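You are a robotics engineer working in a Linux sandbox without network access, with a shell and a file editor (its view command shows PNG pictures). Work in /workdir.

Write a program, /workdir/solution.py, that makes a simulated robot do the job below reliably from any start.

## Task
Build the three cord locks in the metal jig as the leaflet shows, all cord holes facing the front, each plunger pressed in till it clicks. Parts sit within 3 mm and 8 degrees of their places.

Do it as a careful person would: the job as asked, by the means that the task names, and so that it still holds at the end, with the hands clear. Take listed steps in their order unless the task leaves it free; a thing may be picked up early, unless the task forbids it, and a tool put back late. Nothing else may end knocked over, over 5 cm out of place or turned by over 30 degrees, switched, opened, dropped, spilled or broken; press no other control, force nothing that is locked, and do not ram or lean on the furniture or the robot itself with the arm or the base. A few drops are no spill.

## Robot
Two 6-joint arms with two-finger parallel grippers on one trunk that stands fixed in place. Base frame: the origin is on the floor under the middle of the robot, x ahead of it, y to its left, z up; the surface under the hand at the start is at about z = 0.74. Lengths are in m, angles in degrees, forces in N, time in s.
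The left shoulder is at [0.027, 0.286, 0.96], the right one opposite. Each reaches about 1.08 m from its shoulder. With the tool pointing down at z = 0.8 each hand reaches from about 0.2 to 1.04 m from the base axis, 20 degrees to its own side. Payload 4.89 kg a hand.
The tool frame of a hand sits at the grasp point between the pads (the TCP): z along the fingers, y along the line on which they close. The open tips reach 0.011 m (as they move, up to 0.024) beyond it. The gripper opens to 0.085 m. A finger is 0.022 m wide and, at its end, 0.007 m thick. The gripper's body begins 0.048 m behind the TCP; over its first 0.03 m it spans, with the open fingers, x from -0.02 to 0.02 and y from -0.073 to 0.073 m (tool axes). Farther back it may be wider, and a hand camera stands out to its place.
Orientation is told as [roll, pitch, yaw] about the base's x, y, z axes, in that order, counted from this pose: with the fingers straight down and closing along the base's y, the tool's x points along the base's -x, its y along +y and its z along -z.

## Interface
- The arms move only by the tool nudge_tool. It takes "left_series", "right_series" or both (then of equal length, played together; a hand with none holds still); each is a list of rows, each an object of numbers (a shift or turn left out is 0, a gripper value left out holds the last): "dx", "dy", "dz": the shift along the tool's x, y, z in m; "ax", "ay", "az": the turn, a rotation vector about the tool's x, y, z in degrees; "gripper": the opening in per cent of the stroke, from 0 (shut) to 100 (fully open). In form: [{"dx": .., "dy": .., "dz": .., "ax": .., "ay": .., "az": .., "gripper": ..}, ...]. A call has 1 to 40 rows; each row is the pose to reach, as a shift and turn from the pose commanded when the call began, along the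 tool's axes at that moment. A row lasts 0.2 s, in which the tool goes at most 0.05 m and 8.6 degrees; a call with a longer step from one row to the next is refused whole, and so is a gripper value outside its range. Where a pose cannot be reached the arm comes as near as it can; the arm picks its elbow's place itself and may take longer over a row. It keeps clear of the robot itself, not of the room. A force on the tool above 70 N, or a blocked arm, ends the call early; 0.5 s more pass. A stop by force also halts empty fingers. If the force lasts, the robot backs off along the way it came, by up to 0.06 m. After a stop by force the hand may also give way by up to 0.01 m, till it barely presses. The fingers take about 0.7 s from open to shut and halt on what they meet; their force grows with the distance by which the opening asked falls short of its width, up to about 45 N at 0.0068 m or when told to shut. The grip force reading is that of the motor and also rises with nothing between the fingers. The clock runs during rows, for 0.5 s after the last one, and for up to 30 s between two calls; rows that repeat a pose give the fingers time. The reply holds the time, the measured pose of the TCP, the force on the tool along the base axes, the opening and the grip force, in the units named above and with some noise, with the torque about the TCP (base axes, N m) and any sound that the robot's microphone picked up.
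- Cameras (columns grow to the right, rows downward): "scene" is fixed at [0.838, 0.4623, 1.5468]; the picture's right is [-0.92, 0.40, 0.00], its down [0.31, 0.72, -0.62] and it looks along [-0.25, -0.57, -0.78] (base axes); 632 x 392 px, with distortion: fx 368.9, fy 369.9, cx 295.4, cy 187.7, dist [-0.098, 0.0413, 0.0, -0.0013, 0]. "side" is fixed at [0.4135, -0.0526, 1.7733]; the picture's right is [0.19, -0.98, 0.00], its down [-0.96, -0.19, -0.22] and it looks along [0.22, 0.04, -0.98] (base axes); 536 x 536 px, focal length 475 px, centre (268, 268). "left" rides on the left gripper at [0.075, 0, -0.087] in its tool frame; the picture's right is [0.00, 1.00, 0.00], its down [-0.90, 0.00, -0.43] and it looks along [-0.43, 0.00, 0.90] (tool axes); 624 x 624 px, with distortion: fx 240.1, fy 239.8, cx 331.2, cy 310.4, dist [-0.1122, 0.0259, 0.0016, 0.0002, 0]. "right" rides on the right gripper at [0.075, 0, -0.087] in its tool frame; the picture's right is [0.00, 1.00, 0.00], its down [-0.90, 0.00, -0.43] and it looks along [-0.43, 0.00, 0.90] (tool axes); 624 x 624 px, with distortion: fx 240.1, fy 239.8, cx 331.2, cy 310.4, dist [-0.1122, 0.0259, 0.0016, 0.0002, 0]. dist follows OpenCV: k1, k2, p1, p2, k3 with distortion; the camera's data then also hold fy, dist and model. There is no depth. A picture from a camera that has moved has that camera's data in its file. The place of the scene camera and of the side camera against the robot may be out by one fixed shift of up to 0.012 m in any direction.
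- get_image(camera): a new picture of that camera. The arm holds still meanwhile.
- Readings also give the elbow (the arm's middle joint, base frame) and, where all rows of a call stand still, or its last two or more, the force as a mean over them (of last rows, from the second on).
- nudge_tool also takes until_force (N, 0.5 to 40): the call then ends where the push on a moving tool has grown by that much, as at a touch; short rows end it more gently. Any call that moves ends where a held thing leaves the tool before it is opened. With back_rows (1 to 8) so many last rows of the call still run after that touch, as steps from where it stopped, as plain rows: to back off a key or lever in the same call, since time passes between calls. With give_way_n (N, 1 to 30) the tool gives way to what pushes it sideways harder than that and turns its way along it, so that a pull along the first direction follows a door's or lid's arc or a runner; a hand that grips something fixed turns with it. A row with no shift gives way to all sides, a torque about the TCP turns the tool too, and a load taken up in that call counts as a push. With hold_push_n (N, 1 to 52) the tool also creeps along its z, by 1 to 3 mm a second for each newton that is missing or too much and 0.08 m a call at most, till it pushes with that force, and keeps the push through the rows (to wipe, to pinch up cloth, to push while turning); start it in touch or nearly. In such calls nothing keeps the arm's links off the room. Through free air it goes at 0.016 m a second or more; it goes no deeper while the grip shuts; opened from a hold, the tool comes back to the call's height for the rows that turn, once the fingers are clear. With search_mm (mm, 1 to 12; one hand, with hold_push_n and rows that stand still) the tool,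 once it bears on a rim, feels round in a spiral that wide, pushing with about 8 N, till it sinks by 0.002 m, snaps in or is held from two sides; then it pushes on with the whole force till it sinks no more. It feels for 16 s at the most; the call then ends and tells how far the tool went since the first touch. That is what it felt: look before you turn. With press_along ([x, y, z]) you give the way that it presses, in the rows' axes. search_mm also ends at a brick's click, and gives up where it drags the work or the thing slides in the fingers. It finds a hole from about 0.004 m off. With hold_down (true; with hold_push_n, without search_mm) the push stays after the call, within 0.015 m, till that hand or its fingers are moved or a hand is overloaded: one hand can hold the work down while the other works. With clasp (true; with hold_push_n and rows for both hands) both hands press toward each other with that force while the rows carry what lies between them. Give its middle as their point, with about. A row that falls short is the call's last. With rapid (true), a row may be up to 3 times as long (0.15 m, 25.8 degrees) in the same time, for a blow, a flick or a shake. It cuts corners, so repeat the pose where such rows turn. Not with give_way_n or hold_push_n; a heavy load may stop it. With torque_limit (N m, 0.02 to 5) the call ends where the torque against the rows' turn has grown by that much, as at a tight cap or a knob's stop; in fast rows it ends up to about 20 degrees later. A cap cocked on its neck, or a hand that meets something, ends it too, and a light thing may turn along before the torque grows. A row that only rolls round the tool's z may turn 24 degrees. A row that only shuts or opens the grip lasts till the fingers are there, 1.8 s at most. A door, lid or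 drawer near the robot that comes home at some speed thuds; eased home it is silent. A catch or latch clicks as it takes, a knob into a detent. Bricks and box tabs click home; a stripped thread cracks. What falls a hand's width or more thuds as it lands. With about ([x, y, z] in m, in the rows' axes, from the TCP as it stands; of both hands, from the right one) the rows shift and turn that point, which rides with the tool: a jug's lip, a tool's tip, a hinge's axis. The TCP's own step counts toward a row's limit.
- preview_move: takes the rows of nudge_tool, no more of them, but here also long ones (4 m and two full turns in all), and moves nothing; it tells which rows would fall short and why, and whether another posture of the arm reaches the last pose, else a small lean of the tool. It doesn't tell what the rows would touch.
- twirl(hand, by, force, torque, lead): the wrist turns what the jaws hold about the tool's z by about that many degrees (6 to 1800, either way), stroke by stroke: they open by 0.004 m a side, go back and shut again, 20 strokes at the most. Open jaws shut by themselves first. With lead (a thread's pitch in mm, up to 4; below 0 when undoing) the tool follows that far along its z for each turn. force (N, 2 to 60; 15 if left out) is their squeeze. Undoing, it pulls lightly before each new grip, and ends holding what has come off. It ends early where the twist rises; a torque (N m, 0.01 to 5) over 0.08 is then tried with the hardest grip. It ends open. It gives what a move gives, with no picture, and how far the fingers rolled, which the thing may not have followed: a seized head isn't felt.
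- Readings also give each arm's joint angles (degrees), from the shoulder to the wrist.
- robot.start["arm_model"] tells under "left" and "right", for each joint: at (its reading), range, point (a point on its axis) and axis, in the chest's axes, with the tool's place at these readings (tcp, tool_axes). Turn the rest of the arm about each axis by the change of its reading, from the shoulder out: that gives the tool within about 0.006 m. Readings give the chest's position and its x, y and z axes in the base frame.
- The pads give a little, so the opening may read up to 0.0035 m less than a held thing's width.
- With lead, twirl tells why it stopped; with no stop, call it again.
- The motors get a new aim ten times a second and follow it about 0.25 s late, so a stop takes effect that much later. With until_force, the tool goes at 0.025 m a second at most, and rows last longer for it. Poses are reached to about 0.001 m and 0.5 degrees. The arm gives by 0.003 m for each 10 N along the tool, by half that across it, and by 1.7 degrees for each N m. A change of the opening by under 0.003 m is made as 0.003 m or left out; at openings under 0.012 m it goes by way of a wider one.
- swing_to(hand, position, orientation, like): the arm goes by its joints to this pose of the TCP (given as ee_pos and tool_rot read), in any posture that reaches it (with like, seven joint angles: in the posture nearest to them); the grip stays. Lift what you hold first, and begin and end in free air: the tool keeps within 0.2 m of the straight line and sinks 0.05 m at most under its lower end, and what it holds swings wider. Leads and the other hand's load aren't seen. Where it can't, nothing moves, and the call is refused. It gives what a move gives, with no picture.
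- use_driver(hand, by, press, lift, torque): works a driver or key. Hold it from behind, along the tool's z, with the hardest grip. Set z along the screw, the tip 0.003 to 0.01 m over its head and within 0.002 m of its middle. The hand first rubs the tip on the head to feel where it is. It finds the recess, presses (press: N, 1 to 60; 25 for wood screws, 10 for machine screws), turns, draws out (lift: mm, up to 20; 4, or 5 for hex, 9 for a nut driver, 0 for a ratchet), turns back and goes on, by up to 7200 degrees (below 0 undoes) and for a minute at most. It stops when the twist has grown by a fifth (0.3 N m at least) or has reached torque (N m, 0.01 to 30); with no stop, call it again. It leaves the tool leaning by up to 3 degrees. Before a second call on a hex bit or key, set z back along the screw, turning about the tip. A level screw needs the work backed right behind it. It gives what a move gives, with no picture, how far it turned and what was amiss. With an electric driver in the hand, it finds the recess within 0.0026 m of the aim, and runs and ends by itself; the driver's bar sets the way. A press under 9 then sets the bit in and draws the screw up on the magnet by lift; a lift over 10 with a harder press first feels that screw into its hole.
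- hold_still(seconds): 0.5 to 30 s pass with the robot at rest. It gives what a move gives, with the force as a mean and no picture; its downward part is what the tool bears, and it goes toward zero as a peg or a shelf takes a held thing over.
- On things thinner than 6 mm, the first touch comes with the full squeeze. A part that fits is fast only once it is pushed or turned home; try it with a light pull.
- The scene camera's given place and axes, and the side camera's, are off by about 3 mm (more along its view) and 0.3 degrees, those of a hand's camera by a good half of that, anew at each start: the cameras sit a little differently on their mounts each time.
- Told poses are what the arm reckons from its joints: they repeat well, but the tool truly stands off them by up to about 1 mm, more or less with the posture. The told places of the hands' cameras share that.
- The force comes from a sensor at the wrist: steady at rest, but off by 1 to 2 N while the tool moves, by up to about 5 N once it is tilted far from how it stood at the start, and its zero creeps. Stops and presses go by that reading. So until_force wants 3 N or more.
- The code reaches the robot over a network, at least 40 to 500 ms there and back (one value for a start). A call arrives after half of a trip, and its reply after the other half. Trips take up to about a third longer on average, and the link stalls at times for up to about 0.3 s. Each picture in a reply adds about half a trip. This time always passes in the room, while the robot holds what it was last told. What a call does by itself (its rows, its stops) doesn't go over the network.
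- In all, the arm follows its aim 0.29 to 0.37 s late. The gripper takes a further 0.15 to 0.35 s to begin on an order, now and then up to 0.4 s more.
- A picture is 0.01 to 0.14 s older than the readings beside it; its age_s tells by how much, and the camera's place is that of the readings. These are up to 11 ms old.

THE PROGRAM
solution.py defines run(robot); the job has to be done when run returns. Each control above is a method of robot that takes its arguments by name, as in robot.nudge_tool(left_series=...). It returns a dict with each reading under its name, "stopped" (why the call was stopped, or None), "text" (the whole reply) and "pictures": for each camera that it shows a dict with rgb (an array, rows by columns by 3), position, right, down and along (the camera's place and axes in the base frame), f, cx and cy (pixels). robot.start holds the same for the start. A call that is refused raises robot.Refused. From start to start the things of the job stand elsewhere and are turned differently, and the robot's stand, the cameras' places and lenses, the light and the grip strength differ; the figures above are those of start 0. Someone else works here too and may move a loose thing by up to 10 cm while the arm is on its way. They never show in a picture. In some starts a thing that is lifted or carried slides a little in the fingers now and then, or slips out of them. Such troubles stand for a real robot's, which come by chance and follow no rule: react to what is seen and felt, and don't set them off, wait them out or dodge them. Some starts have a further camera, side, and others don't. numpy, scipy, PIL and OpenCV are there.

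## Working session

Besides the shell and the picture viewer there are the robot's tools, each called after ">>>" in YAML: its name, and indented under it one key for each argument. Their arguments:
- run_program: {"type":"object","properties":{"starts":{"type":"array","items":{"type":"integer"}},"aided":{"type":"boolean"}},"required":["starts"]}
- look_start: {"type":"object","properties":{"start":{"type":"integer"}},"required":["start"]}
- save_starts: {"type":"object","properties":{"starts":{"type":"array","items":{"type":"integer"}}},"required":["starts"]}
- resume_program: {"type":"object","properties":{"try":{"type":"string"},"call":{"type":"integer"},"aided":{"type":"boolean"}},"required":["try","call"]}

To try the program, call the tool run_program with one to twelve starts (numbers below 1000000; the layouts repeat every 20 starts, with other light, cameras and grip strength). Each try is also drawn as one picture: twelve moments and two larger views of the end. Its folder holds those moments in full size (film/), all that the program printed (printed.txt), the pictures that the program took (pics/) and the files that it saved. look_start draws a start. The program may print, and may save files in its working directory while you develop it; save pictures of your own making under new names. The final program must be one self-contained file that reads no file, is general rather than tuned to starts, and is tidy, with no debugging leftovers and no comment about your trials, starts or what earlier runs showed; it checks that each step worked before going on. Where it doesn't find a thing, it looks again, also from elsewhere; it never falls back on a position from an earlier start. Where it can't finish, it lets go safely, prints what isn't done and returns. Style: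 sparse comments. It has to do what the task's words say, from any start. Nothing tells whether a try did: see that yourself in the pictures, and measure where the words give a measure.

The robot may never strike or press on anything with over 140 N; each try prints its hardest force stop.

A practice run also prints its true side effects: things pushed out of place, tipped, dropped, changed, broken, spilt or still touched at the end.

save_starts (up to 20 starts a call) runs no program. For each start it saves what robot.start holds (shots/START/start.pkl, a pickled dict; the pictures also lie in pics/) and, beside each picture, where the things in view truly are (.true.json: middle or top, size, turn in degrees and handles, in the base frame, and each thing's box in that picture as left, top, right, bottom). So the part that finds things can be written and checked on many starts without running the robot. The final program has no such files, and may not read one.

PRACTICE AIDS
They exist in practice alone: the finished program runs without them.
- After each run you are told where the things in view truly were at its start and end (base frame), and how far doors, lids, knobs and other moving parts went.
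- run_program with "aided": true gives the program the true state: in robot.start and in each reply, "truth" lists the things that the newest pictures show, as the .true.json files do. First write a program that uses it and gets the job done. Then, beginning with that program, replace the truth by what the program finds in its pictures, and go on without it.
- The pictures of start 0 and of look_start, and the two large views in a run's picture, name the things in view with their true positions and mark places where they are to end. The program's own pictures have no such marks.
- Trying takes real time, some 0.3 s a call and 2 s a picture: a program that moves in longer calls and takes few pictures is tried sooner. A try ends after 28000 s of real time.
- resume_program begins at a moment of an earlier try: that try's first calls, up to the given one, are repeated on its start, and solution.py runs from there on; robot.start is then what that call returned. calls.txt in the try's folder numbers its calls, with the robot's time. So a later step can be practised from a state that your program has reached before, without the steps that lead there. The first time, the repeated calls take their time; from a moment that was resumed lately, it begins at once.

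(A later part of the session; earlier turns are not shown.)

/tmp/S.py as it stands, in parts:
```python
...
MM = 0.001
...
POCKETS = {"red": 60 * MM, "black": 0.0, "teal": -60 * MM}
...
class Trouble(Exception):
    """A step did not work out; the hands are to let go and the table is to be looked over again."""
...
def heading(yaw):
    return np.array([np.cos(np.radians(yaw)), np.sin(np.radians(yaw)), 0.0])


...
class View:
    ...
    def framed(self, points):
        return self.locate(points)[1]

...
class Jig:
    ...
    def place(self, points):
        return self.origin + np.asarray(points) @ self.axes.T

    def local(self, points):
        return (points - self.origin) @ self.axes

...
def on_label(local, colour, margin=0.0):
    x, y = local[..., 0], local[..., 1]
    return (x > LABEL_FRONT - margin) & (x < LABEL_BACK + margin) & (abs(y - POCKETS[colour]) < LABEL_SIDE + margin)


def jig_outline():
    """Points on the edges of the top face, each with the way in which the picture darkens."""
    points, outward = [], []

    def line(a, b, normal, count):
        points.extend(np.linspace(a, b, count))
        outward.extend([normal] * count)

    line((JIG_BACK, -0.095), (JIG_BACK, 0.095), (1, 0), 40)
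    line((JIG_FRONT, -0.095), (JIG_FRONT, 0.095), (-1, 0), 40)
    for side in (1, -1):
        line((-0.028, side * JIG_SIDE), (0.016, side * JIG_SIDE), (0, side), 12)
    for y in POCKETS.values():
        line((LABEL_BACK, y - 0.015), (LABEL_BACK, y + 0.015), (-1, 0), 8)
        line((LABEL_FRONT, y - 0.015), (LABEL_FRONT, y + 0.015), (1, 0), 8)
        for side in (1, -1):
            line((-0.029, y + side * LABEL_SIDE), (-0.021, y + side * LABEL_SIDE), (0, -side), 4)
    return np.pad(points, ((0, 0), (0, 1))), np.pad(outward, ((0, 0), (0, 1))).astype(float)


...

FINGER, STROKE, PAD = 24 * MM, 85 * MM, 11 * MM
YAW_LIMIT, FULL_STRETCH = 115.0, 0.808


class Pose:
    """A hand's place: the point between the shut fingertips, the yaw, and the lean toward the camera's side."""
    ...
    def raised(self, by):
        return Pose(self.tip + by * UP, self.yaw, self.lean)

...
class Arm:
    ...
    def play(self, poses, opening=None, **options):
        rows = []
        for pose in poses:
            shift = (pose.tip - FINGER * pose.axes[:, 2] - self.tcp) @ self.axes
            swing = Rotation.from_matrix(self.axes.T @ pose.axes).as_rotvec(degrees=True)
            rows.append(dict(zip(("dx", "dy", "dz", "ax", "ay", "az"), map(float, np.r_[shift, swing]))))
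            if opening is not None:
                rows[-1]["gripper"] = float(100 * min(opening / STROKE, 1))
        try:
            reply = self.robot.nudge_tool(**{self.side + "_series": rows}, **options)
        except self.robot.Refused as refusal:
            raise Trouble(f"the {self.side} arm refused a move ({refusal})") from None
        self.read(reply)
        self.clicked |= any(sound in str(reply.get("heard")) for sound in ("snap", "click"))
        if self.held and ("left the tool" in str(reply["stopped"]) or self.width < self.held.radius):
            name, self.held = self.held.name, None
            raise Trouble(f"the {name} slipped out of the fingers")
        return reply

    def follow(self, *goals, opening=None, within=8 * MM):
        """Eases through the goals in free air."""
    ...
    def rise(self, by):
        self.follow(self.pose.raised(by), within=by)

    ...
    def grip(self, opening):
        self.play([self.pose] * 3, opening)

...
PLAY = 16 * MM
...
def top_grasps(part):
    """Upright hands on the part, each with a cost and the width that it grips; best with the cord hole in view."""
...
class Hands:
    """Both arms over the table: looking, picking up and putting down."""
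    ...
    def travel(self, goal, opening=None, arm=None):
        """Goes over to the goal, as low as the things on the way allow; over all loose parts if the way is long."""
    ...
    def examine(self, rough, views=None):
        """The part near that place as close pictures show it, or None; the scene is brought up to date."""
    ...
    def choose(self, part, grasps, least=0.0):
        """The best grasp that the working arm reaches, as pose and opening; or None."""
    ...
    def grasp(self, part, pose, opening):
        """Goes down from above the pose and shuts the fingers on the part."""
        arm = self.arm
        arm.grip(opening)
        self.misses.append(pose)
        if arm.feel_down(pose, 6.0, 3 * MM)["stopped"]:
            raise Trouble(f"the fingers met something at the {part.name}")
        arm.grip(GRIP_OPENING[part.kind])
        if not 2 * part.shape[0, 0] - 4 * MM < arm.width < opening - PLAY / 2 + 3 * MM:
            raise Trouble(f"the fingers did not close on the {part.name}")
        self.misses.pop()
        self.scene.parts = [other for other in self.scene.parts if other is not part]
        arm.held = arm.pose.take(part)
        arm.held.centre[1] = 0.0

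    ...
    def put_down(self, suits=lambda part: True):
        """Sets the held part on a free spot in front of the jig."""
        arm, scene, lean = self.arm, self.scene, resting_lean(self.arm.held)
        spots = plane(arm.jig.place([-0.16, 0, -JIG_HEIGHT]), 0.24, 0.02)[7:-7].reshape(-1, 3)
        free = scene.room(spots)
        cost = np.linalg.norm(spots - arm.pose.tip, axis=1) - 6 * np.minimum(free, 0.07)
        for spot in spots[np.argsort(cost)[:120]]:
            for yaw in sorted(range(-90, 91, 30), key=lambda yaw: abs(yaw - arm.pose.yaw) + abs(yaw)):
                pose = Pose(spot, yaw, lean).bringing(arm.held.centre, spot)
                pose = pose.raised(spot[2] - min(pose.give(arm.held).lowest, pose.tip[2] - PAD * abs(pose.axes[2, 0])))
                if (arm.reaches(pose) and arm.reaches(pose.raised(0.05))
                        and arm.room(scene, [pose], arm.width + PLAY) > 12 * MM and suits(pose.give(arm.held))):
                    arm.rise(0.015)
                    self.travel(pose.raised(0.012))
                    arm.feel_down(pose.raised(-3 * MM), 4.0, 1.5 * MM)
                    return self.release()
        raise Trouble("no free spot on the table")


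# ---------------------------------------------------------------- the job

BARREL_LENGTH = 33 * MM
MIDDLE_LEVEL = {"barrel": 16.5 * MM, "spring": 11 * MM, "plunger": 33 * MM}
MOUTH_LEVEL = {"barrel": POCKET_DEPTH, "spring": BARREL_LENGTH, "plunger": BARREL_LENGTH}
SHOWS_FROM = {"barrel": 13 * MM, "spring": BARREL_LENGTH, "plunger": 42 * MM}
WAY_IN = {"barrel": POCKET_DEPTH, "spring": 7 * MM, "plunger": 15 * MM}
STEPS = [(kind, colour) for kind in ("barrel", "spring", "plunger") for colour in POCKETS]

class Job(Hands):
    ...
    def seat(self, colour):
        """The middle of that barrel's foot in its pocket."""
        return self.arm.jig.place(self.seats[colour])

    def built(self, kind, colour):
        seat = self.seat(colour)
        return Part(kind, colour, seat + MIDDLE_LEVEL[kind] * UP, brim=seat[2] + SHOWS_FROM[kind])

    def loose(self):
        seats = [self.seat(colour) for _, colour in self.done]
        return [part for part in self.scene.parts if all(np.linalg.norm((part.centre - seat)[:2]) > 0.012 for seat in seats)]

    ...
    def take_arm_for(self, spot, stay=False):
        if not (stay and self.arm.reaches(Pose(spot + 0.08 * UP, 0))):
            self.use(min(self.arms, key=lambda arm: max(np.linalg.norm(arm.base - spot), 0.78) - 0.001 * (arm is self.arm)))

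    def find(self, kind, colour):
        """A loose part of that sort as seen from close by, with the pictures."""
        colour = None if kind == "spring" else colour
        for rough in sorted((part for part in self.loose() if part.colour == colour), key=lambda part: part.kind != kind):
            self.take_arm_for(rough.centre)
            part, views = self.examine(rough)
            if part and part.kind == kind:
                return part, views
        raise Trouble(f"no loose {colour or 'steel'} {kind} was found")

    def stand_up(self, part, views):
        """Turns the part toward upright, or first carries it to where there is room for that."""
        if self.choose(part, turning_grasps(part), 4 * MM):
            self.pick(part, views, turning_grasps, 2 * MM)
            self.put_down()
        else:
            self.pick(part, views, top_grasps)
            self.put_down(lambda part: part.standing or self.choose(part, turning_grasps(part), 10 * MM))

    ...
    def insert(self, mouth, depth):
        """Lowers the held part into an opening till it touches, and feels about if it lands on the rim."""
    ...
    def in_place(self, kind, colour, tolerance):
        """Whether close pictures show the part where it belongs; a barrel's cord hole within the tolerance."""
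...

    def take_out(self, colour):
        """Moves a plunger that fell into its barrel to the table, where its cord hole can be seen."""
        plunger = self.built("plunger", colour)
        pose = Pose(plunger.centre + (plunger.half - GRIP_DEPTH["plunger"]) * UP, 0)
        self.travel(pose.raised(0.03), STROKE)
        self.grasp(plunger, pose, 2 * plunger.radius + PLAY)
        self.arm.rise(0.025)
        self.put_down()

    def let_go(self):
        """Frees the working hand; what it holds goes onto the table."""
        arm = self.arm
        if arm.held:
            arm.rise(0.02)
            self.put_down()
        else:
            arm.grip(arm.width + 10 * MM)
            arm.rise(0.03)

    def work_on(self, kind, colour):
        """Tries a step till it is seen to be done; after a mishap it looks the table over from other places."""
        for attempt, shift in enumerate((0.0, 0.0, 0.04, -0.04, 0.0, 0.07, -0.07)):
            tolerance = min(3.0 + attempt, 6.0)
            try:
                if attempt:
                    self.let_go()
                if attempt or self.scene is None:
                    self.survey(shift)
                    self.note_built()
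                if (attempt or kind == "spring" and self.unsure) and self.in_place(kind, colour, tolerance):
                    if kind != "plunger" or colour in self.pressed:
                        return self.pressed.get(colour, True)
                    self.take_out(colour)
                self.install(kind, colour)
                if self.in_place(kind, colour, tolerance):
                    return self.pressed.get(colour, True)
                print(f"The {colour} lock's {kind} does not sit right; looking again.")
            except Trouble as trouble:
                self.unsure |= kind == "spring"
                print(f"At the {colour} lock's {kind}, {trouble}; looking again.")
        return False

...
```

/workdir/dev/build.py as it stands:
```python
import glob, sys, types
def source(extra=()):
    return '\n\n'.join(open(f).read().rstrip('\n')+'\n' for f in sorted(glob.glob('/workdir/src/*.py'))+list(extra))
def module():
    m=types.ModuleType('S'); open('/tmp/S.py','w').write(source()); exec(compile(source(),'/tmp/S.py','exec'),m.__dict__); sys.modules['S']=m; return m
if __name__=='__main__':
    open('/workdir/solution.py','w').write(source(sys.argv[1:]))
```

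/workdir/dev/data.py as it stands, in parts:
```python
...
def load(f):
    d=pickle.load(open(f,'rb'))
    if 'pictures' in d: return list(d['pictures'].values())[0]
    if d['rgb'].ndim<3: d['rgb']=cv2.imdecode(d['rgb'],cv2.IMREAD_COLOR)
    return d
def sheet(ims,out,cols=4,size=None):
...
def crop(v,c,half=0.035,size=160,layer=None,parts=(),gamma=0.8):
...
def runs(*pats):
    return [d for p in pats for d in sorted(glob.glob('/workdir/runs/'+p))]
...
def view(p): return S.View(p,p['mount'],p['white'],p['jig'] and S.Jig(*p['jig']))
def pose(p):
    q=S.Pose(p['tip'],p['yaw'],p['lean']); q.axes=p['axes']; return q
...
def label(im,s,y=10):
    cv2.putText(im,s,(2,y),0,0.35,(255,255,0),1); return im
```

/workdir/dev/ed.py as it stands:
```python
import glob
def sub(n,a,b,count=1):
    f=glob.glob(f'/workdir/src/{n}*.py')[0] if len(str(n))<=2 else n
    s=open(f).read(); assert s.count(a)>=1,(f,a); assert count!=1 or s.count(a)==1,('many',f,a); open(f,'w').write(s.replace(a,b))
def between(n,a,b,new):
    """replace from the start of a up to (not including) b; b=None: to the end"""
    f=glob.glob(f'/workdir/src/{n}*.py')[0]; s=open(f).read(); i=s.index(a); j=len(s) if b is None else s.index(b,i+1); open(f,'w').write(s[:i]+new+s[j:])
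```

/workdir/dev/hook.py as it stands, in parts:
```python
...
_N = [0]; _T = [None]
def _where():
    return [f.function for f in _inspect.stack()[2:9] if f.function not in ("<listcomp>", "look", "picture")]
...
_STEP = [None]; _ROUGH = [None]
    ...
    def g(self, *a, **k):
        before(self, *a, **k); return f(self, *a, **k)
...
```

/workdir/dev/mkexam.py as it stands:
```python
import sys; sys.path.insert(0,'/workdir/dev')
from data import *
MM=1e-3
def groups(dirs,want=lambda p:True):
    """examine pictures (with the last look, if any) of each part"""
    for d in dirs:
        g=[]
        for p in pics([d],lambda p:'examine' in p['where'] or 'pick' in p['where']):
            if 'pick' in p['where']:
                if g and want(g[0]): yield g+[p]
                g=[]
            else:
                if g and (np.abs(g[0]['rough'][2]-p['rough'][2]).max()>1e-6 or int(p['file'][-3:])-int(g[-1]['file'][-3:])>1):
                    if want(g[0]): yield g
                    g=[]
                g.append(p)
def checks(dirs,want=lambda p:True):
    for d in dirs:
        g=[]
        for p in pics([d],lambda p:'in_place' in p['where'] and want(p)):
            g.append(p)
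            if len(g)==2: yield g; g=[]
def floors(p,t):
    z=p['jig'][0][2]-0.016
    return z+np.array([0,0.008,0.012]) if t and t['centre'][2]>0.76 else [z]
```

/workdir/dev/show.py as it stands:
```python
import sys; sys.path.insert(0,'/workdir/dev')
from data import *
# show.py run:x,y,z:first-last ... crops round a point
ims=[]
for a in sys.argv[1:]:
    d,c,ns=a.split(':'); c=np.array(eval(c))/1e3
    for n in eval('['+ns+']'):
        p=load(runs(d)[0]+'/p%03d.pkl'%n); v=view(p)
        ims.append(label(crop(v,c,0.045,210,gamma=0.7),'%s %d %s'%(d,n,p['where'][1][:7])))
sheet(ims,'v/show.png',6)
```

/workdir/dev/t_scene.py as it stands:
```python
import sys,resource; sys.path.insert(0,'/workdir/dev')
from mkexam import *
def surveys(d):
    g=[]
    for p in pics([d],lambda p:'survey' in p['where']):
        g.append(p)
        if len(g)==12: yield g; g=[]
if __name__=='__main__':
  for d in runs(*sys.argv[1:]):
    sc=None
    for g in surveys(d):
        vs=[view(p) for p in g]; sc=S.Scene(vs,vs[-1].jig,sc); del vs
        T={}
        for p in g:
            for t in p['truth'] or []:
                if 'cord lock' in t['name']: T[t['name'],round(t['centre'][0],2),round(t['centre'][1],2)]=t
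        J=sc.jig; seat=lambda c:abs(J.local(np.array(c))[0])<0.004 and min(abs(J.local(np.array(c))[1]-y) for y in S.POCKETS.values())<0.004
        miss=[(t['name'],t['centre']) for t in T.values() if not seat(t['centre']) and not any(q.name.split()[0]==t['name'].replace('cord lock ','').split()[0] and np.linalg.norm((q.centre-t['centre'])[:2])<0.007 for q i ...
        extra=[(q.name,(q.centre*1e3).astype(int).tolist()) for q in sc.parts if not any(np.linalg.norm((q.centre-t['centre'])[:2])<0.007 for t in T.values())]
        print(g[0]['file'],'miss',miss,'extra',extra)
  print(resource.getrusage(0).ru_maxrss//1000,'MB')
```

```bash
cd /workdir; export OMP_NUM_THREADS=1 OPENBLAS_NUM_THREADS=1; cp -r src dev/src_before_clear; python - <<'E'
import sys; sys.path.insert(0,'dev')
from ed import *
sub(60,"FINGER, STROKE, PAD = 24 * MM, 85 * MM, 11 * MM\n","FINGER, STROKE, PAD = 24 * MM, 85 * MM, 11 * MM\nEMPTY = 10 * MM\n")
sub(60,"self.width < self.held.radius","self.width < EMPTY")
sub(70,"if not 2 * part.shape[0, 0] - 4 * MM < arm.width < opening - PLAY / 2 + 3 * MM:","if not EMPTY < arm.width < opening - PLAY / 2 + 3 * MM:")
sub(70,'''        raise Trouble("no free spot on the table")''','''        raise Trouble("no free spot on the table")

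    def clear_away(self, part, level):
        """Brings a part that cannot be made out where it is to the bare table; the fingers sweep in at that level."""
        grasp = self.choose(part, [(cost, pose.raised(level - pose.tip[2]), width + 12 * MM) for cost, pose, width in top_grasps(part)])
        if grasp is None:
            raise Trouble(f"the fingers have no room at the {part.name}")
        self.travel(grasp[0].raised(0.03), STROKE)
        self.grasp(part, *grasp)
        self.arm.rise(0.025)
        return self.put_down()''')
between(80,"    def find(self","    def stand_up",'''    def find(self, kind, colour):
        """A loose part of that sort as seen from close by, with the pictures."""
        def doubt(part):
            return part.kind != kind, sum(np.linalg.norm(miss.tip - part.centre) < 0.015 for miss in self.misses)

        colour = None if kind == "spring" else colour
        for rough in sorted((part for part in self.loose() if part.colour == colour), key=doubt):
            self.take_arm_for(rough.centre)
            if kind == "spring" and among_labels(self.arm.jig.local(rough.centre)):
                rough = self.clear_away(rough, self.arm.jig.origin[2] + 3 * MM)
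            part, views = self.examine(rough)
            if part and part.kind == kind:
                return part, views
        raise Trouble(f"no loose {colour or 'steel'} {kind} was found")

''')
sub(30,'''def jig_outline():''','''def among_labels(local):
    return local[2] > 0 and any(on_label(local, colour, 9 * MM) for colour in POCKETS)


def jig_outline():''')
between(80,"    def take_out(","    def let_go",'''    def fell_in(self, kind, colour, tolerance):
        """Whether a part is in place after a mishap; a plunger that was never pressed goes back to the table."""
        there = self.in_place(kind, colour, tolerance)
        if kind != "plunger" or colour in self.pressed:
            return there
        if there or all(part.colour != colour for part in self.loose()):
            self.clear_away(self.built(kind, colour), self.seat(colour)[2] + BARREL_LENGTH + 2.5 * MM)
        return False

''')
sub(80,'''                if (attempt or kind == "spring" and self.unsure) and self.in_place(kind, colour, tolerance):
                    if kind != "plunger" or colour in self.pressed:
                        return self.pressed.get(colour, True)
                    self.take_out(colour)
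''','''                if (attempt or kind == "spring" and self.unsure) and self.fell_in(kind, colour, tolerance):
                    return self.pressed.get(colour, True)
''')
E
cat > dev/fault2.py <<'E'
# ======== practice only: drops aimed at the labels (springs) and at the barrels' mouths (plungers)
_RNG = [None]; _HIT = []
def _rng(arm):
    if _RNG[0] is None: _RNG[0] = np.random.default_rng(int(arm.robot.start["pictures"]["left"]["rgb"].sum()))
    return _RNG[0]
_travel = Hands.travel
def _travel2(self, goal, opening=None, arm=None):
    a = arm or self.arm
    if a.held and a.held.kind != "barrel" and "line_up" in _where()[:2] + [_inspect.stack()[1].function] and _STEP[0] not in _HIT and _STEP[0][1] != "black":
        _HIT.append(_STEP[0]); g = _rng(a)
        if a.held.kind == "spring":
            stop = Pose(a.jig.place([g.uniform(-0.029, -0.02), POCKETS[_STEP[0][1]] + g.uniform(-0.02, 0.02), g.uniform(0.009, 0.02)]), g.uniform(-10, 10), g.choice([0, 25]))
        else:
            stop = Pose(goal.tip + heading(g.uniform(0, 360)) * g.uniform(0.0008, 0.005), goal.yaw + 30, g.choice([0, 6]))
        _travel(self, stop.raised(0.02)); a.follow(stop)
        name, a.held = a.held.name, None
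        print("FAULT drop", name, np.round(a.jig.local(a.pose.tip) * 1e3), "p%d" % _N[0])
        a.grip(a.width + 0.012)
        a.rise(0.012)
        raise Trouble(f"the {name} slipped out of the fingers")
    return _travel(self, goal, opening, arm)
Hands.travel = _travel2
E
python dev/build.py dev/hook.py dev/fault2.py; python -c "import solution"
```

```text
(no output)
```

>>> run_program:
  starts: [140,141,142,143]
  aided: true

```text
start 140: the program ran to its end; ended at 1042 s after 571 calls; force stops 0; side effects: none; picture: runs/017_start140/film.png
truly, at the start (base frame, m): red cord lock barrel middle [0.778, 0.236, 0.756], turned 4.0 degrees; cord lock spring middle [0.608, -0.072, 0.747], turned 43.0 degrees; black cord lock barrel middle [0.827, -0.121, 0.756], turned -96.0 degrees; cord lock spring middle [0.757, -0.147, 0.747], turned -4.0 degrees; teal cord lock barrel middle [0.555, -0.122, 0.756], turned 24.0 degrees; cord lock spring middle [0.547, 0.04, 0.747], turned -76.0 degrees; red cord lock plunger middle [0.787, -0.342, 0.763], turned -84.0 degrees; black cord lock plunger middle [0.668, -0.354, 0.763], turned -84.0 degrees; teal cord lock plunger middle [0.727, -0.348, 0.763], turned -84.0 degrees; brass bag foot middle [0.66, -0.44, 0.754], turned -90.0 degrees; brass bag foot middle [0.66, -0.5, 0.754], turned -90.0 degrees; barrel block middle [0.72, 0.105, 0.746], turned -90.0 degrees; brass bag foot middle [0.73, -0.44, 0.754], turned -90.0 degrees; spring block middle [0.725, -0.321, 0.746], turned -84.0 degrees; brass bag foot middle [0.73, -0.5, 0.754], turned -90.0 degrees
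truly, at the end (base frame, m): red cord lock barrel middle [0.697, -0.02, 0.761], turned 89.0 degrees; black cord lock barrel middle [0.695, -0.08, 0.761], turned -89.0 degrees; teal cord lock barrel middle [0.695, -0.14, 0.761], turned 91.0 degrees; red cord lock plunger middle [0.697, -0.02, 0.778], turned -88.0 degrees; black cord lock plunger middle [0.695, -0.08, 0.778], turned -88.0 degrees; teal cord lock plunger middle [0.695, -0.14, 0.778], turned -88.0 degrees; brass bag foot middle [0.66, -0.44, 0.754], turned -90.0 degrees; brass bag foot middle [0.66, -0.5, 0.754], turned -90.0 degrees; brass bag foot middle [0.73, -0.44, 0.754], turned -90.0 degrees; brass bag foot middle [0.73, -0.5, 0.754], turned -90.0 degrees; spring block middle [0.725, -0.321, 0.746], turned -84.0 degrees
FAULT drop spring [-27.  53.  18.] p50
At the red lock's spring, the spring slipped out of the fingers; looking again.
FAULT drop spring [-26. -79.  18.] p90
At the teal lock's spring, the spring slipped out of the fingers; looking again.
FAULT drop red plunger [ 1. 64. 50.] p117
At the red lock's plunger, the red plunger slipped out of the fingers; looking again.
FAULT drop teal plunger [  0. -57.  50.] p159
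At the teal lock's plunger, the teal plunger slipped out of the fingers; looking again.
All three cord locks are built.

start 141: the program ran to its end; ended at 1271 s after 632 calls; force stops 0; side effects: none; picture: runs/017_start141/film.png
truly, at the start (base frame, m): red cord lock barrel middle [0.5, 0.01, 0.756], turned 16.0 degrees; cord lock spring middle [0.499, -0.32, 0.747], turned 135.0 degrees; black cord lock barrel middle [0.72, 0.011, 0.756], turned 139.0 degrees; cord lock spring middle [0.747, -0.068, 0.747], turned -101.0 degrees; teal cord lock barrel middle [0.704, -0.058, 0.756], turned -31.0 degrees; cord lock spring middle [0.554, -0.301, 0.747], turned -14.0 degrees; red cord lock plunger middle [0.734, -0.26, 0.763], turned -95.0 degrees; black cord lock plunger middle [0.614, -0.249, 0.763], turned -95.0 degrees; teal cord lock plunger middle [0.674, -0.254, 0.763], turned -95.0 degrees; barrel block middle [0.67, 0.155, 0.746], turned -90.0 degrees; brass bag foot middle [0.61, -0.45, 0.754], turned -90.0 degrees; brass bag foot middle [0.68, -0.45, 0.754], turned -90.0 degrees; brass bag foot middle [0.61, -0.39, 0.754], turned -90.0 degrees; brass bag foot middle [0.68, -0.39, 0.754], turned -90.0 degrees; red bottom panel middle [0.71, -0.62, 0.755], turned -90.0 degrees; leaflet middle [0.918, 0.079, 0.873], turned -92.0 degrees
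truly, at the end (base frame, m): red cord lock barrel middle [0.646, 0.029, 0.761], turned 90.0 degrees; cord lock spring middle [0.621, 0.018, 0.763], turned 142.0 degrees; black cord lock barrel middle [0.646, -0.03, 0.761], turned 89.0 degrees; cord lock spring middle [0.646, 0.03, 0.756], turned -115.0 degrees; teal cord lock barrel middle [0.645, -0.09, 0.761], turned -90.0 degrees; cord lock spring middle [0.646, -0.03, 0.756], turned -13.0 degrees; red cord lock plunger middle [0.646, 0.029, 0.778], turned 91.0 degrees; black cord lock plunger middle [0.646, -0.03, 0.778], turned -91.0 degrees; teal cord lock plunger middle [0.674, -0.254, 0.763], turned -95.0 degrees; brass bag foot middle [0.61, -0.45, 0.754], turned -90.0 degrees; brass bag foot middle [0.61, -0.39, 0.754], turned -90.0 degrees; brass bag foot middle [0.68, -0.45, 0.754], turned -90.0 degrees; brass bag foot middle [0.68, -0.39, 0.754], turned -90.0 degrees; red bottom panel middle [0.71, -0.62, 0.755], turned -90.0 degrees; spring block middle [0.677, -0.226, 0.746], turned -95.0 degrees; panel rest middle [0.755, -0.62, 0.747], turned -90.0 degrees
FAULT drop spring [-24.  47.  19.] p49
At the red lock's spring, the spring slipped out of the fingers; looking again.
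At the teal lock's spring, no loose steel spring was found; looking again.
At the teal lock's spring, the fingers have no room at the spring; looking again.
At the teal lock's spring, the fingers have no room at the spring; looking again.
At the teal lock's spring, the fingers have no room at the spring; looking again.
At the teal lock's spring, the spring is no longer as it was; looking again.
At the teal lock's spring, the spring is no longer as it was; looking again.
At the teal lock's spring, no loose steel spring was found; looking again.
FAULT drop red plunger [-2. 62. 50.] p208
At the red lock's plunger, the red plunger slipped out of the fingers; looking again.
Not done: spring of the teal lock, plunger of the teal lock.

start 142: the program ran to its end; ended at 1472 s after 745 calls; force stops 0; side effects: none; picture: runs/017_start142/film.png
truly, at the start (base frame, m): red cord lock barrel middle [0.729, 0.079, 0.756], turned 120.0 degrees; cord lock spring middle [0.77, -0.088, 0.747], turned -65.0 degrees; black cord lock barrel middle [0.693, 0.17, 0.756], turned -147.0 degrees; cord lock spring middle [0.74, -0.014, 0.747], turned 1.0 degrees; teal cord lock barrel middle [0.717, 0.348, 0.756], turned -20.0 degrees; cord lock spring middle [0.478, -0.196, 0.747], turned -57.0 degrees; red cord lock plunger middle [0.861, -0.117, 0.749], turned -18.0 degrees; black cord lock plunger middle [0.563, -0.156, 0.763], turned -87.0 degrees; teal cord lock plunger middle [0.623, -0.152, 0.763], turned -87.0 degrees; brass bag foot middle [0.61, -0.29, 0.754], turned -90.0 degrees; barrel block middle [0.67, 0.255, 0.746], turned -90.0 degrees; spring block middle [0.621, -0.124, 0.746], turned -87.0 degrees; brass bag foot middle [0.68,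 -0.29, 0.754], turned -90.0 degrees; brass bag foot middle [0.61, -0.35, 0.754], turned -90.0 degrees; brass bag foot middle [0.68, -0.35, 0.754], turned -90.0 degrees; leaflet middle [0.928, 0.154, 0.873], turned -101.0 degrees
truly, at the end (base frame, m): red cord lock barrel middle [0.646, 0.131, 0.761], turned 106.0 degrees; cord lock spring middle [0.646, 0.131, 0.756], turned -57.0 degrees; black cord lock barrel middle [0.646, 0.07, 0.761], turned -89.0 degrees; cord lock spring middle [0.645, 0.071, 0.756], turned -89.0 degrees; teal cord lock barrel middle [0.647, 0.01, 0.761], turned -90.0 degrees; cord lock spring middle [0.623, 0.132, 0.763], turned -37.0 degrees; red cord lock plunger middle [0.646, 0.131, 0.778], turned -78.0 degrees; black cord lock plunger middle [0.646, 0.07, 0.778], turned -88.0 degrees; teal cord lock plunger middle [0.623, -0.152, 0.763], turned -87.0 degrees; brass bag foot middle [0.61, -0.35, 0.754], turned -90.0 degrees; brass bag foot middle [0.61, -0.29, 0.754], turned -90.0 degrees; brass bag foot middle [0.68, -0.35, 0.754], turned -90.0 degrees; red bottom panel middle [0.71, -0.52, 0.755], turned -90.0 degrees; brass bag foot middle [0.68, -0.29, 0.754], turned -90.0 degrees; barrel block middle [0.67, 0.255, 0.746], turned -90.0 degrees; panel rest middle [0.755, -0.52, 0.747], turned -90.0 degrees
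FAULT drop spring [-23.  62.  11.] p52
At the red lock's spring, the spring slipped out of the fingers; looking again.
At the red lock's spring, the fingers did not close on the spring; looking again.
At the black lock's spring, the fingers met something at the spring; looking again.
At the teal lock's spring, no loose steel spring was found; looking again.
At the teal lock's spring, no loose steel spring was found; looking again.
At the teal lock's spring, no loose steel spring was found; looking again.
At the teal lock's spring, no loose steel spring was found; looking again.
At the teal lock's spring, no loose steel spring was found; looking again.
At the teal lock's spring, no loose steel spring was found; looking again.
At the teal lock's spring, no loose steel spring was found; looking again.
FAULT drop red plunger [-3. 60. 51.] p255
At the red lock's plunger, the red plunger slipped out of the fingers; looking again.
Not done: spring of the teal lock, plunger of the teal lock.

start 143: the program ran to its end; ended at 1513 s after 657 calls; force stops 0; side effects: none; picture: runs/017_start143/film.png
truly, at the start (base frame, m): red cord lock barrel middle [0.586, 0.084, 0.756], turned 151.0 degrees; cord lock spring middle [0.902, 0.137, 0.747], turned 157.0 degrees; black cord lock barrel middle [0.814, 0.106, 0.756], turned 70.0 degrees; cord lock spring middle [0.681, 0.207, 0.747], turned 79.0 degrees; teal cord lock barrel middle [0.85, 0.032, 0.756], turned 97.0 degrees; cord lock spring middle [0.67, 0.082, 0.747], turned 100.0 degrees; red cord lock plunger middle [0.891, -0.153, 0.763], turned -59.0 degrees; black cord lock plunger middle [0.787, -0.214, 0.763], turned -59.0 degrees; teal cord lock plunger middle [0.839, -0.183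, 0.763], turned -59.0 degrees; brass bag foot middle [0.71, -0.35, 0.754], turned -90.0 degrees; brass bag foot middle [0.71, -0.29, 0.754], turned -90.0 degrees; brass bag foot middle [0.78, -0.35, 0.754], turned -90.0 degrees; brass bag foot middle [0.78, -0.29, 0.754], turned -90.0 degrees; red bottom panel middle [0.81, -0.52, 0.755], turned -90.0 degrees; spring block middle [0.825, -0.159, 0.746], turned -59.0 degrees; panel rest middle [0.855, -0.52, 0.747], turned -90.0 degrees
truly, at the end (base frame, m): red cord lock barrel middle [0.745, 0.13, 0.761], turned 90.0 degrees; cord lock spring middle [0.746, 0.07, 0.756], turned 173.0 degrees; black cord lock barrel middle [0.745, 0.07, 0.761], turned 94.0 degrees; cord lock spring middle [0.72, 0.122, 0.763], turned 8.0 degrees; teal cord lock barrel middle [0.746, 0.01, 0.761], turned 90.0 degrees; red cord lock plunger middle [0.745, 0.13, 0.778], turned -90.0 degrees; black cord lock plunger middle [0.745, 0.07, 0.778], turned -90.0 degrees; teal cord lock plunger middle [0.839, -0.183, 0.763], turned -59.0 degrees; brass bag foot middle [0.71, -0.35, 0.754], turned -90.0 degrees; brass bag foot middle [0.71, -0.29, 0.754], turned -90.0 degrees; brass bag foot middle [0.78, -0.35, 0.754], turned -90.0 degrees; red bottom panel middle [0.81, -0.52, 0.755], turned -90.0 degrees; brass bag foot middle [0.78, -0.29, 0.754], turned -90.0 degrees
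FAULT drop spring [-26.  52.  11.] p48
At the red lock's spring, the spring slipped out of the fingers; looking again.
At the teal lock's spring, no loose steel spring was found; looking again.
At the teal lock's spring, no loose steel spring was found; looking again.
At the teal lock's spring, no loose steel spring was found; looking again.
At the teal lock's spring, no loose steel spring was found; looking again.
At the teal lock's spring, no loose steel spring was found; looking again.
At the teal lock's spring, no loose steel spring was found; looking again.
At the teal lock's spring, no loose steel spring was found; looking again.
FAULT drop red plunger [-4. 59. 50.] p219
At the red lock's plunger, the red plunger slipped out of the fingers; looking again.
Not done: spring of the teal lock, plunger of the teal lock.
```

```bash
cd /workdir; export OMP_NUM_THREADS=1 OPENBLAS_NUM_THREADS=1; python dev/t_scene.py 017_start14[123] | cut -c1-260; grep -E "clear_away|IDENT" runs/017_start142/log.txt | sed -n 6,30p | cut -c1-230
```

```text
017_start141/p013 miss [] extra []
017_start141/p050 miss [('cord lock spring', [0.621, 0.018, 0.763])] extra [('spring', [633, -289, 746])]
017_start141/p085 miss [('cord lock spring', [0.621, 0.018, 0.763])] extra [('spring', [658, -109, 762])]
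017_start141/p102 miss [('cord lock spring', [0.621, 0.018, 0.763])] extra [('spring', [638, -286, 746]), ('spring', [348, 418, 746]), ('spring', [348, 320, 746]), ('spring', [640, 48, 762]), ('spring', [658, -109, 762])]
017_start141/p125 miss [('cord lock spring', [0.621, 0.018, 0.763])] extra [('spring', [348, 318, 746]), ('spring', [658, -109, 762]), ('spring', [685, -284, 746])]
017_start141/p143 miss [('cord lock spring', [0.621, 0.018, 0.763])] extra [('spring', [658, -109, 762])]
017_start141/p161 miss [('cord lock spring', [0.621, 0.018, 0.763])] extra [('spring', [643, -289, 746]), ('spring', [658, -109, 762]), ('spring', [658, -51, 762]), ('spring', [348, 415, 746])]
017_start141/p184 miss [('cord lock spring', [0.621, 0.018, 0.763])] extra [('red plunger', [748, -277, 754]), ('teal plunger', [686, -272, 754]), ('spring', [703, -429, 746]), ('spring', [345, 315, 746]), ('spring', [325, 318, 746]), ('spring', [658, -109, 76
017_start141/p209 miss [('cord lock spring', [0.621, 0.018, 0.763])] extra [('spring', [633, -289, 746]), ('spring', [835, 350, 746])]
017_start142/p013 miss [] extra [('spring', [575, -192, 747])]
017_start142/p053 miss [('cord lock spring', [0.623, 0.132, 0.763])] extra [('spring', [575, -194, 746]), ('spring', [653, 42, 762])]
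017_start142/p071 miss [('cord lock spring', [0.623, 0.132, 0.763])] extra [('spring', [345, 517, 747]), ('spring', [348, 419, 747]), ('spring', [348, 467, 747]), ('spring', [323, 414, 747])]
017_start142/p098 miss [('cord lock spring', [0.623, 0.132, 0.763])] extra [('spring', [575, -192, 747]), ('spring', [888, 537, 747]), ('spring', [738, 452, 747])]
017_start142/p128 miss [('cord lock spring', [0.623, 0.132, 0.763])] extra [('spring', [575, -192, 747])]
017_start142/p145 miss [('cord lock spring', [0.623, 0.132, 0.763])] extra [('spring', [348, 514, 747]), ('spring', [348, 419, 747]), ('spring', [348, 467, 747]), ('spring', [323, 417, 747])]
017_start142/p164 miss [('cord lock spring', [0.623, 0.132, 0.763])] extra [('spring', [345, 417, 746]), ('spring', [348, 437, 746]), ('spring', [655, 40, 762])]
017_start142/p183 miss [('cord lock spring', [0.623, 0.132, 0.763])] extra [('spring', [575, -194, 746]), ('spring', [838, 445, 746]), ('spring', [790, 432, 746]), ('spring', [840, 465, 746])]
017_start142/p206 miss [('cord lock spring', [0.623, 0.132, 0.763])] extra [('spring', [585, -192, 746]), ('spring', [345, 515, 746]), ('spring', [345, 420, 746]), ('spring', [345, 467, 746]), ('spring', [320, 417, 746]), ('spring', [325, 517, 746])]
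017_start142/p228 miss [('cord lock spring', [0.623, 0.132, 0.763])] extra [('spring', [703, -332, 746]), ('spring', [345, 415, 746]), ('spring', [318, 415, 746]), ('spring', [345, 440, 746])]
017_start142/p256 miss [('cord lock spring', [0.623, 0.132, 0.763])] extra [('spring', [575, -192, 747]), ('spring', [543, 427, 747]), ('spring', [835, 479, 747])]
017_start143/p013 miss [] extra []
017_start143/p049 miss [('cord lock spring', [0.72, 0.122, 0.763])] extra [('spring', [643, 490, 747]), ('spring', [643, 525, 747]), ('spring', [643, 458, 747])]
017_start143/p088 miss [('cord lock spring', [0.72, 0.122, 0.763])] extra []
017_start143/p103 miss [('cord lock spring', [0.72, 0.122, 0.763])] extra [('spring', [816, -262, 746]), ('spring', [448, 517, 746]), ('spring', [448, 420, 746]), ('spring', [448, 467, 746]), ('spring', [426, 417, 746])]
017_start143/p128 miss [('cord lock spring', [0.72, 0.122, 0.763])] extra [('spring', [448, 418, 747]), ('spring', [838, 505, 747]), ('spring', [448, 448, 747])]
017_start143/p149 miss [('cord lock spring', [0.72, 0.122, 0.763])] extra []
017_start143/p164 miss [('cord lock spring', [0.72, 0.122, 0.763])] extra [('spring', [446, 517, 746]), ('spring', [448, 467, 746]), ('spring', [448, 422, 746]), ('spring', [428, 420, 746]), ('spring', [406, 517, 746])]
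017_start143/p189 miss [('cord lock spring', [0.72, 0.122, 0.763])] extra [('spring', [801, -326, 747]), ('spring', [446, 415, 747]), ('spring', [423, 415, 747]), ('spring', [448, 440, 747]), ('spring', [761, -11, 763]), ('spring', [761, 150, 763])]
017_start143/p220 miss [('cord lock spring', [0.72, 0.122, 0.763])] extra [('spring', [838, 495, 746]), ('spring', [838, 455, 746])]
315 MB
IDENT p45 teal barrel -> ('teal barrel', array([716.2, 348.1, 757.1]), 0, -111)
IDENT p51 spring -> ('spring', array([ 477.8, -196.1,  747.5]), 0, False)
IDENT p52 spring -> ('spring', array([ 477.8, -196.1,  747.5]), 0, False)
IDENT p69 spring -> ('spring', array([740.2, -13.4, 746.3]), 0, False)
IDENT p70 spring -> ('spring', array([740.2, -13.4, 746.3]), 0, False)
IDENT p87 spring -> ('spring', array([770.7, -87. , 746.3]), 0, False)
IDENT p88 spring -> ('spring', array([770.7, -87. , 746.3]), 0, False)
IDENT p96 spring -> ('spring', array([819. , -70. , 746.3]), 0, False)
IDENT p97 spring -> ('spring', array([819. , -70. , 746.3]), 0, False)
IDENT p114 spring -> None
IDENT p116 spring -> None
IDENT p118 spring -> None
IDENT p120 spring -> ('spring', array([818.7, -70. , 746.3]), 0, False)
IDENT p121 spring -> ('spring', array([818.7, -70. , 746.3]), 0, False)
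IDENT p144 spring -> None
IDENT p160 spring -> None
IDENT p161 spring -> None
IDENT p162 spring -> None
IDENT p163 spring -> None
IDENT p179 spring -> None
IDENT p180 spring -> None
IDENT p182 spring -> None
IDENT p199 spring -> None
IDENT p201 spring -> None
IDENT p203 spring -> None
```

```bash
cd /workdir; export OMP_NUM_THREADS=1 OPENBLAS_NUM_THREADS=1; python - <<'E'
import sys; sys.path.insert(0,'/workdir/dev')
from t_scene import *
ims=[]
for d,c in (('017_start141',(621,18,763)),('017_start142',(623,132,763)),('017_start143',(720,122,763))):
    G=list(surveys(runs(d)[0]))
    g=G[3]
    for p in g:
        v=view(p)
        if v.framed(np.array(c)/1e3): ims.append(label(crop(v,np.array(c)/1e3,0.045,160,gamma=0.9),p['file'][9:]))
    while len(ims)%8: ims.append(np.zeros((160,160,3),'u1'))
sheet(ims,'v/show.png',8)
E
```

```text
(no output)
```

View /workdir/v/show.png

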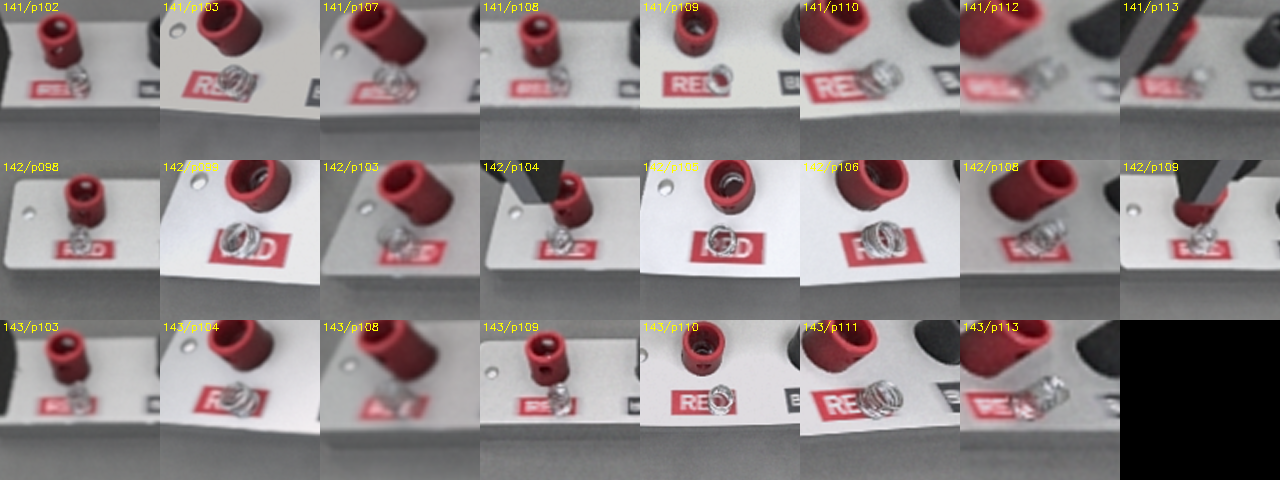

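```bash
cd /workdir; export OMP_NUM_THREADS=1 OPENBLAS_NUM_THREADS=1; python - <<'E'
import sys; sys.path.insert(0,'/workdir/dev')
from data import *
import pickle
for d in runs('017_start14[0-3]'):
  last=None; print(d)
  for f in sorted(glob.glob(d+'/p*.pkl')):
    p=pickle.load(open(f,'rb'))
    s=sorted((t['name'].replace('cord lock ',''),tuple(t['centre']),t['tilt'],t['yaw']) for t in p['truth'] or [] if 'red cord lock' in t['name'])
    if len(s)==2 and s!=last and p['step'] and p['step'][0]=='plunger': print(' ',f[-8:-4],p['where'][:3],s); last=s
E
grep -A22 -m1 "clear_away" runs/017_start142/log.txt | cut -c1-220
```

```text
/workdir/runs/017_start140
  p114 ['vantage', 'examine', 'g'] [('red barrel', (0.695, -0.02, 0.761), 0, 89.0), ('red plunger', (0.787, -0.342, 0.763), 0, -84.0)]
  p118 ['survey', 'work_on', 'build'] [('red barrel', (0.697, -0.019, 0.761), 0, 89.0), ('red plunger', (0.609, -0.036, 0.749), 82, -95.0)]
  p136 ['vantage', 'examine', 'g'] [('red barrel', (0.697, -0.019, 0.761), 0, 89.0), ('red plunger', (0.576, -0.039, 0.749), 82, -102.0)]
  p140 ['vantage', 'examine', 'g'] [('red barrel', (0.697, -0.019, 0.761), 0, 89.0), ('red plunger', (0.577, -0.04, 0.755), 0, -145.0)]
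  p144 ['line_up', 'fetch', 'install'] [('red barrel', (0.697, -0.019, 0.761), 0, 89.0), ('red plunger', (0.697, -0.02, 0.802), 1, -90.0)]
  p145 ['line_up', 'fetch', 'install'] [('red barrel', (0.697, -0.019, 0.761), 0, 89.0), ('red plunger', (0.697, -0.02, 0.8), 0, -89.0)]
  p146 ['vantage', 'in_place', 'work_on'] [('red barrel', (0.697, -0.02, 0.761), 0, 89.0), ('red plunger', (0.697, -0.02, 0.778), 0, -88.0)]
/workdir/runs/017_start141
  p205 ['vantage', 'examine', 'g'] [('red barrel', (0.646, 0.03, 0.761), 0, 90.0), ('red plunger', (0.734, -0.26, 0.763), 0, -95.0)]
  p209 ['survey', 'work_on', 'build'] [('red barrel', (0.646, 0.03, 0.761), 0, 90.0), ('red plunger', (0.572, -0.026, 0.749), 82, 136.0)]
  p227 ['vantage', 'examine', 'g'] [('red barrel', (0.646, 0.03, 0.761), 0, 90.0), ('red plunger', (0.527, -0.03, 0.755), 0, 166.0)]
  p231 ['line_up', 'fetch', 'install'] [('red barrel', (0.646, 0.03, 0.761), 0, 90.0), ('red plunger', (0.646, 0.03, 0.802), 1, 91.0)]
  p232 ['vantage', 'in_place', 'work_on'] [('red barrel', (0.646, 0.029, 0.761), 0, 90.0), ('red plunger', (0.646, 0.029, 0.778), 0, 91.0)]
/workdir/runs/017_start142
  p248 ['vantage', 'examine', 'g'] [('red barrel', (0.646, 0.13, 0.761), 0, 90.0), ('red plunger', (0.861, -0.117, 0.749), 82, -18.0)]
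  p252 ['vantage', 'examine', 'g'] [('red barrel', (0.646, 0.13, 0.761), 0, 90.0), ('red plunger', (0.525, 0.01, 0.755), 0, -11.0)]
  p256 ['survey', 'work_on', 'build'] [('red barrel', (0.645, 0.13, 0.761), 0, 90.0), ('red plunger', (0.772, 0.085, 0.749), 82, -114.0)]
  p274 ['vantage', 'examine', 'g'] [('red barrel', (0.645, 0.13, 0.761), 0, 90.0), ('red plunger', (0.525, 0.089, 0.755), 0, -70.0)]
  p278 ['line_up', 'fetch', 'install'] [('red barrel', (0.645, 0.13, 0.761), 0, 90.0), ('red plunger', (0.645, 0.129, 0.802), 0, -89.0)]
  p279 ['vantage', 'in_place', 'work_on'] [('red barrel', (0.646, 0.131, 0.761), 0, 106.0), ('red plunger', (0.646, 0.131, 0.778), 0, -78.0)]
/workdir/runs/017_start143
  p216 ['vantage', 'examine', 'g'] [('red barrel', (0.746, 0.13, 0.761), 0, 90.0), ('red plunger', (0.891, -0.153, 0.763), 0, -59.0)]
  p220 ['survey', 'work_on', 'build'] [('red barrel', (0.746, 0.13, 0.761), 0, 90.0), ('red plunger', (0.795, 0.174, 0.749), 82, -58.0)]
  p238 ['vantage', 'examine', 'g'] [('red barrel', (0.746, 0.13, 0.761), 0, 90.0), ('red plunger', (0.626, 0.171, 0.749), 82, -92.0)]
  p242 ['vantage', 'examine', 'g'] [('red barrel', (0.746, 0.13, 0.761), 0, 90.0), ('red plunger', (0.626, 0.17, 0.755), 0, -100.0)]
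  p246 ['line_up', 'fetch', 'install'] [('red barrel', (0.746, 0.13, 0.761), 0, 90.0), ('red plunger', (0.744, 0.131, 0.802), 0, -90.0)]
  p247 ['vantage', 'in_place', 'work_on'] [('red barrel', (0.745, 0.13, 0.761), 0, 90.0), ('red plunger', (0.745, 0.13, 0.778), 0, -90.0)]
```

```bash
cd /workdir; export OMP_NUM_THREADS=1 OPENBLAS_NUM_THREADS=1; grep -n -A16 "IDENT p277" runs/017_start142/log.txt | cut -c1-290; python dev/show.py '017_start142:(646,130,780):277,278,279,280,281,282'; python - <<'E'
import sys; sys.path.insert(0,'/workdir/dev')
from data import *
for n in range(276,283):
    p=load(runs('017_start142')[0]+'/p%03d.pkl'%n)
    print(n,p['where'][:2],p['tip']*1e3,p['jig'],p['side'],p['held'])
E
```

```text
478:IDENT p277 red plunger -> ('red plunger', array([524.8,  88.6, 755.1]), 0, -160)
479-1359.3 p277 l follow<pick<fetch<install rows2 held=None tip [525.2  88.3 790.5] yaw 19.7 lean -0.2 err [ 0.4 -0.4  0.4] w 85.0 F [0.7 0.1 0.1]   
480-1361.5 p277 l grip<grasp<pick<fetch rows3 held=None tip [524.8  89.3 790.3] yaw 19.7 lean -0.2 err [-0.4  1.  -0.2] w 34.7 F [ 0.9 -0.6  0.7]   
481-1364.6 p277 l feel_down<grasp<pick<fetch rows12 held=None tip [524.8  88.5 760. ] yaw 19.7 lean -0.2 err [ 0.  -0.2 -0.1] w 34.7 F [ 0.7 -0.6  0.5] {'until_force': 6.0}  
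482-1366.4 p277 l grip<grasp<pick<fetch rows3 held=None tip [524.8  88.5 760. ] yaw 19.7 lean -0.2 err [0. 0. 0.] w 19.5 F [ 0.2 -0.8  0.6]   
483-1367.5 p277 l follow<rise<line_up<fetch rows2 held=red plunger tip [524.9  88.6 774.8] yaw 19.7 lean -0.2 err [ 0.1  0.1 -0.2] w 19.5 F [ 0.7 -0.5 -0.2]   
484-1370.7 p277 l follow<travel<_travel2<line_up rows12 held=red plunger tip [644.7 129.5 806.6] yaw 0.5 lean 0.1 err [-0.6  0.1  0.2] w 19.5 F [ 0.4 -0.8  0. ]   
485-INHAND red plunger (array([ 0. , -0. , -0.5]), np.float64(0.1), np.float64(1.3))
486-1372.3 p278 l follow<settle<line_up<fetch rows2 held=red plunger tip [646.  129.7 805.7] yaw -1.4 lean 0.3 err [ 0.7  0.3 -0.2] w 19.5 F [-0.1 -0.2 -0.1]   
487-1373.5 p278 l follow<settle<line_up<fetch rows2 held=red plunger tip [644.6 129.6 806.5] yaw -0.9 lean -0.4 err [-0.7  0.2  0.6] w 19.5 F [ 0.8  0.3 -0.2]   
488-1374.6 p278 l follow<settle<line_up<fetch rows2 held=red plunger tip [646.  128.8 805.6] yaw -0.9 lean 0.1 err [ 0.7 -0.6 -0.3] w 19.5 F [ 1.7 -0.5  0.1]   
489-1377.2 p278 l feel_down<insert<install rows19 held=red plunger tip [646.1 128.7 797.3] yaw -0.9 lean 0.4 err [ 0.7 -0.7 17.4] w 19.5 F [ 1.1 -1.   0.3] {'until_force': 5.0} stopped in row 9 (left hand): the force on the tool changed by as much as was asked; the commanded pose now lies 
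490-1395.3 p278 l insert<install<work_on rows2 held=red plunger tip [648.9 131.7 781.2] yaw -1.3 lean -0.0 err [  2.8   2.9 -16.1] w 19.1 F [-4.4  0.1 10. ] {'hold_push_n': 8, 'search_mm': 5}  
491-1399.0 p278 l feel_down<install<work_on rows22 held=red plunger tip [650.8 130.9 779.3] yaw -1.1 lean 0.6 err [ 1.9 -0.8 18.1] w 19.1 F [-0.7 -0.7  2.6] {'until_force': 20.0} stopped in row 15 (left hand): the force on the tool changed by as much as was asked; the commanded pose now li
492-1400.8 p278 l grip<release<install rows3 held=None tip [649.5 131.6 778.2] yaw -1.1 lean 0.2 err [-1.4  0.6 -1.1] w 28.9 F [ 1.1 -0.6  0.3]   
493-1402.1 p278 l follow<rise<release<install rows3 held=None tip [649.3 131.8 808.5] yaw -1.1 lean 0.2 err [-0.2  0.2  0.3] w 28.9 F [ 1.3 -0.5  0. ]   
494-1404.5 p278 l follow<travel<_travel2<vantage rows8 held=None tip [675.2 129.  795.2] yaw 0.1 lean 34.9 err [-0.3 -0.4 -0.3] w 85.0 F [1.6 0.1 0.5]   
276 ['vantage', 'examine'] [542.11 113.17 784.24] (array([0.65, 0.07, 0.76]), np.float64(0.17409471164684745)) left None
277 ['pick', 'fetch'] [525.19  88.22 790.5 ] (array([0.65, 0.07, 0.76]), np.float64(0.17409471164684745)) left None
278 ['line_up', 'fetch'] [644.74 129.48 806.6 ] (array([0.65, 0.07, 0.76]), np.float64(0.17409471164684745)) left ('plunger', 'red', array([-0.,  0.,  0.]), array([ 0.01,  0.  , -1.  ]), array([ 1.  , -0.  ,  0.01]))
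279 ['vantage', 'in_place'] [675.23 128.98 795.22] (array([0.65, 0.07, 0.76]), np.float64(0.17409471164684745)) left None
280 ['vantage', 'in_place'] [721.   129.68 795.7 ] (array([0.65, 0.07, 0.76]), np.float64(0.17409471164684745)) left None
281 ['vantage', 'examine'] [ 580.3  -179.48  802.94] (array([0.65, 0.07, 0.76]), np.float64(0.11062537859696507)) right None
282 ['vantage', 'examine'] [ 593.5  -154.57  794.36] (array([0.65, 0.07, 0.76]), np.float64(0.11062537859696507)) right None
```

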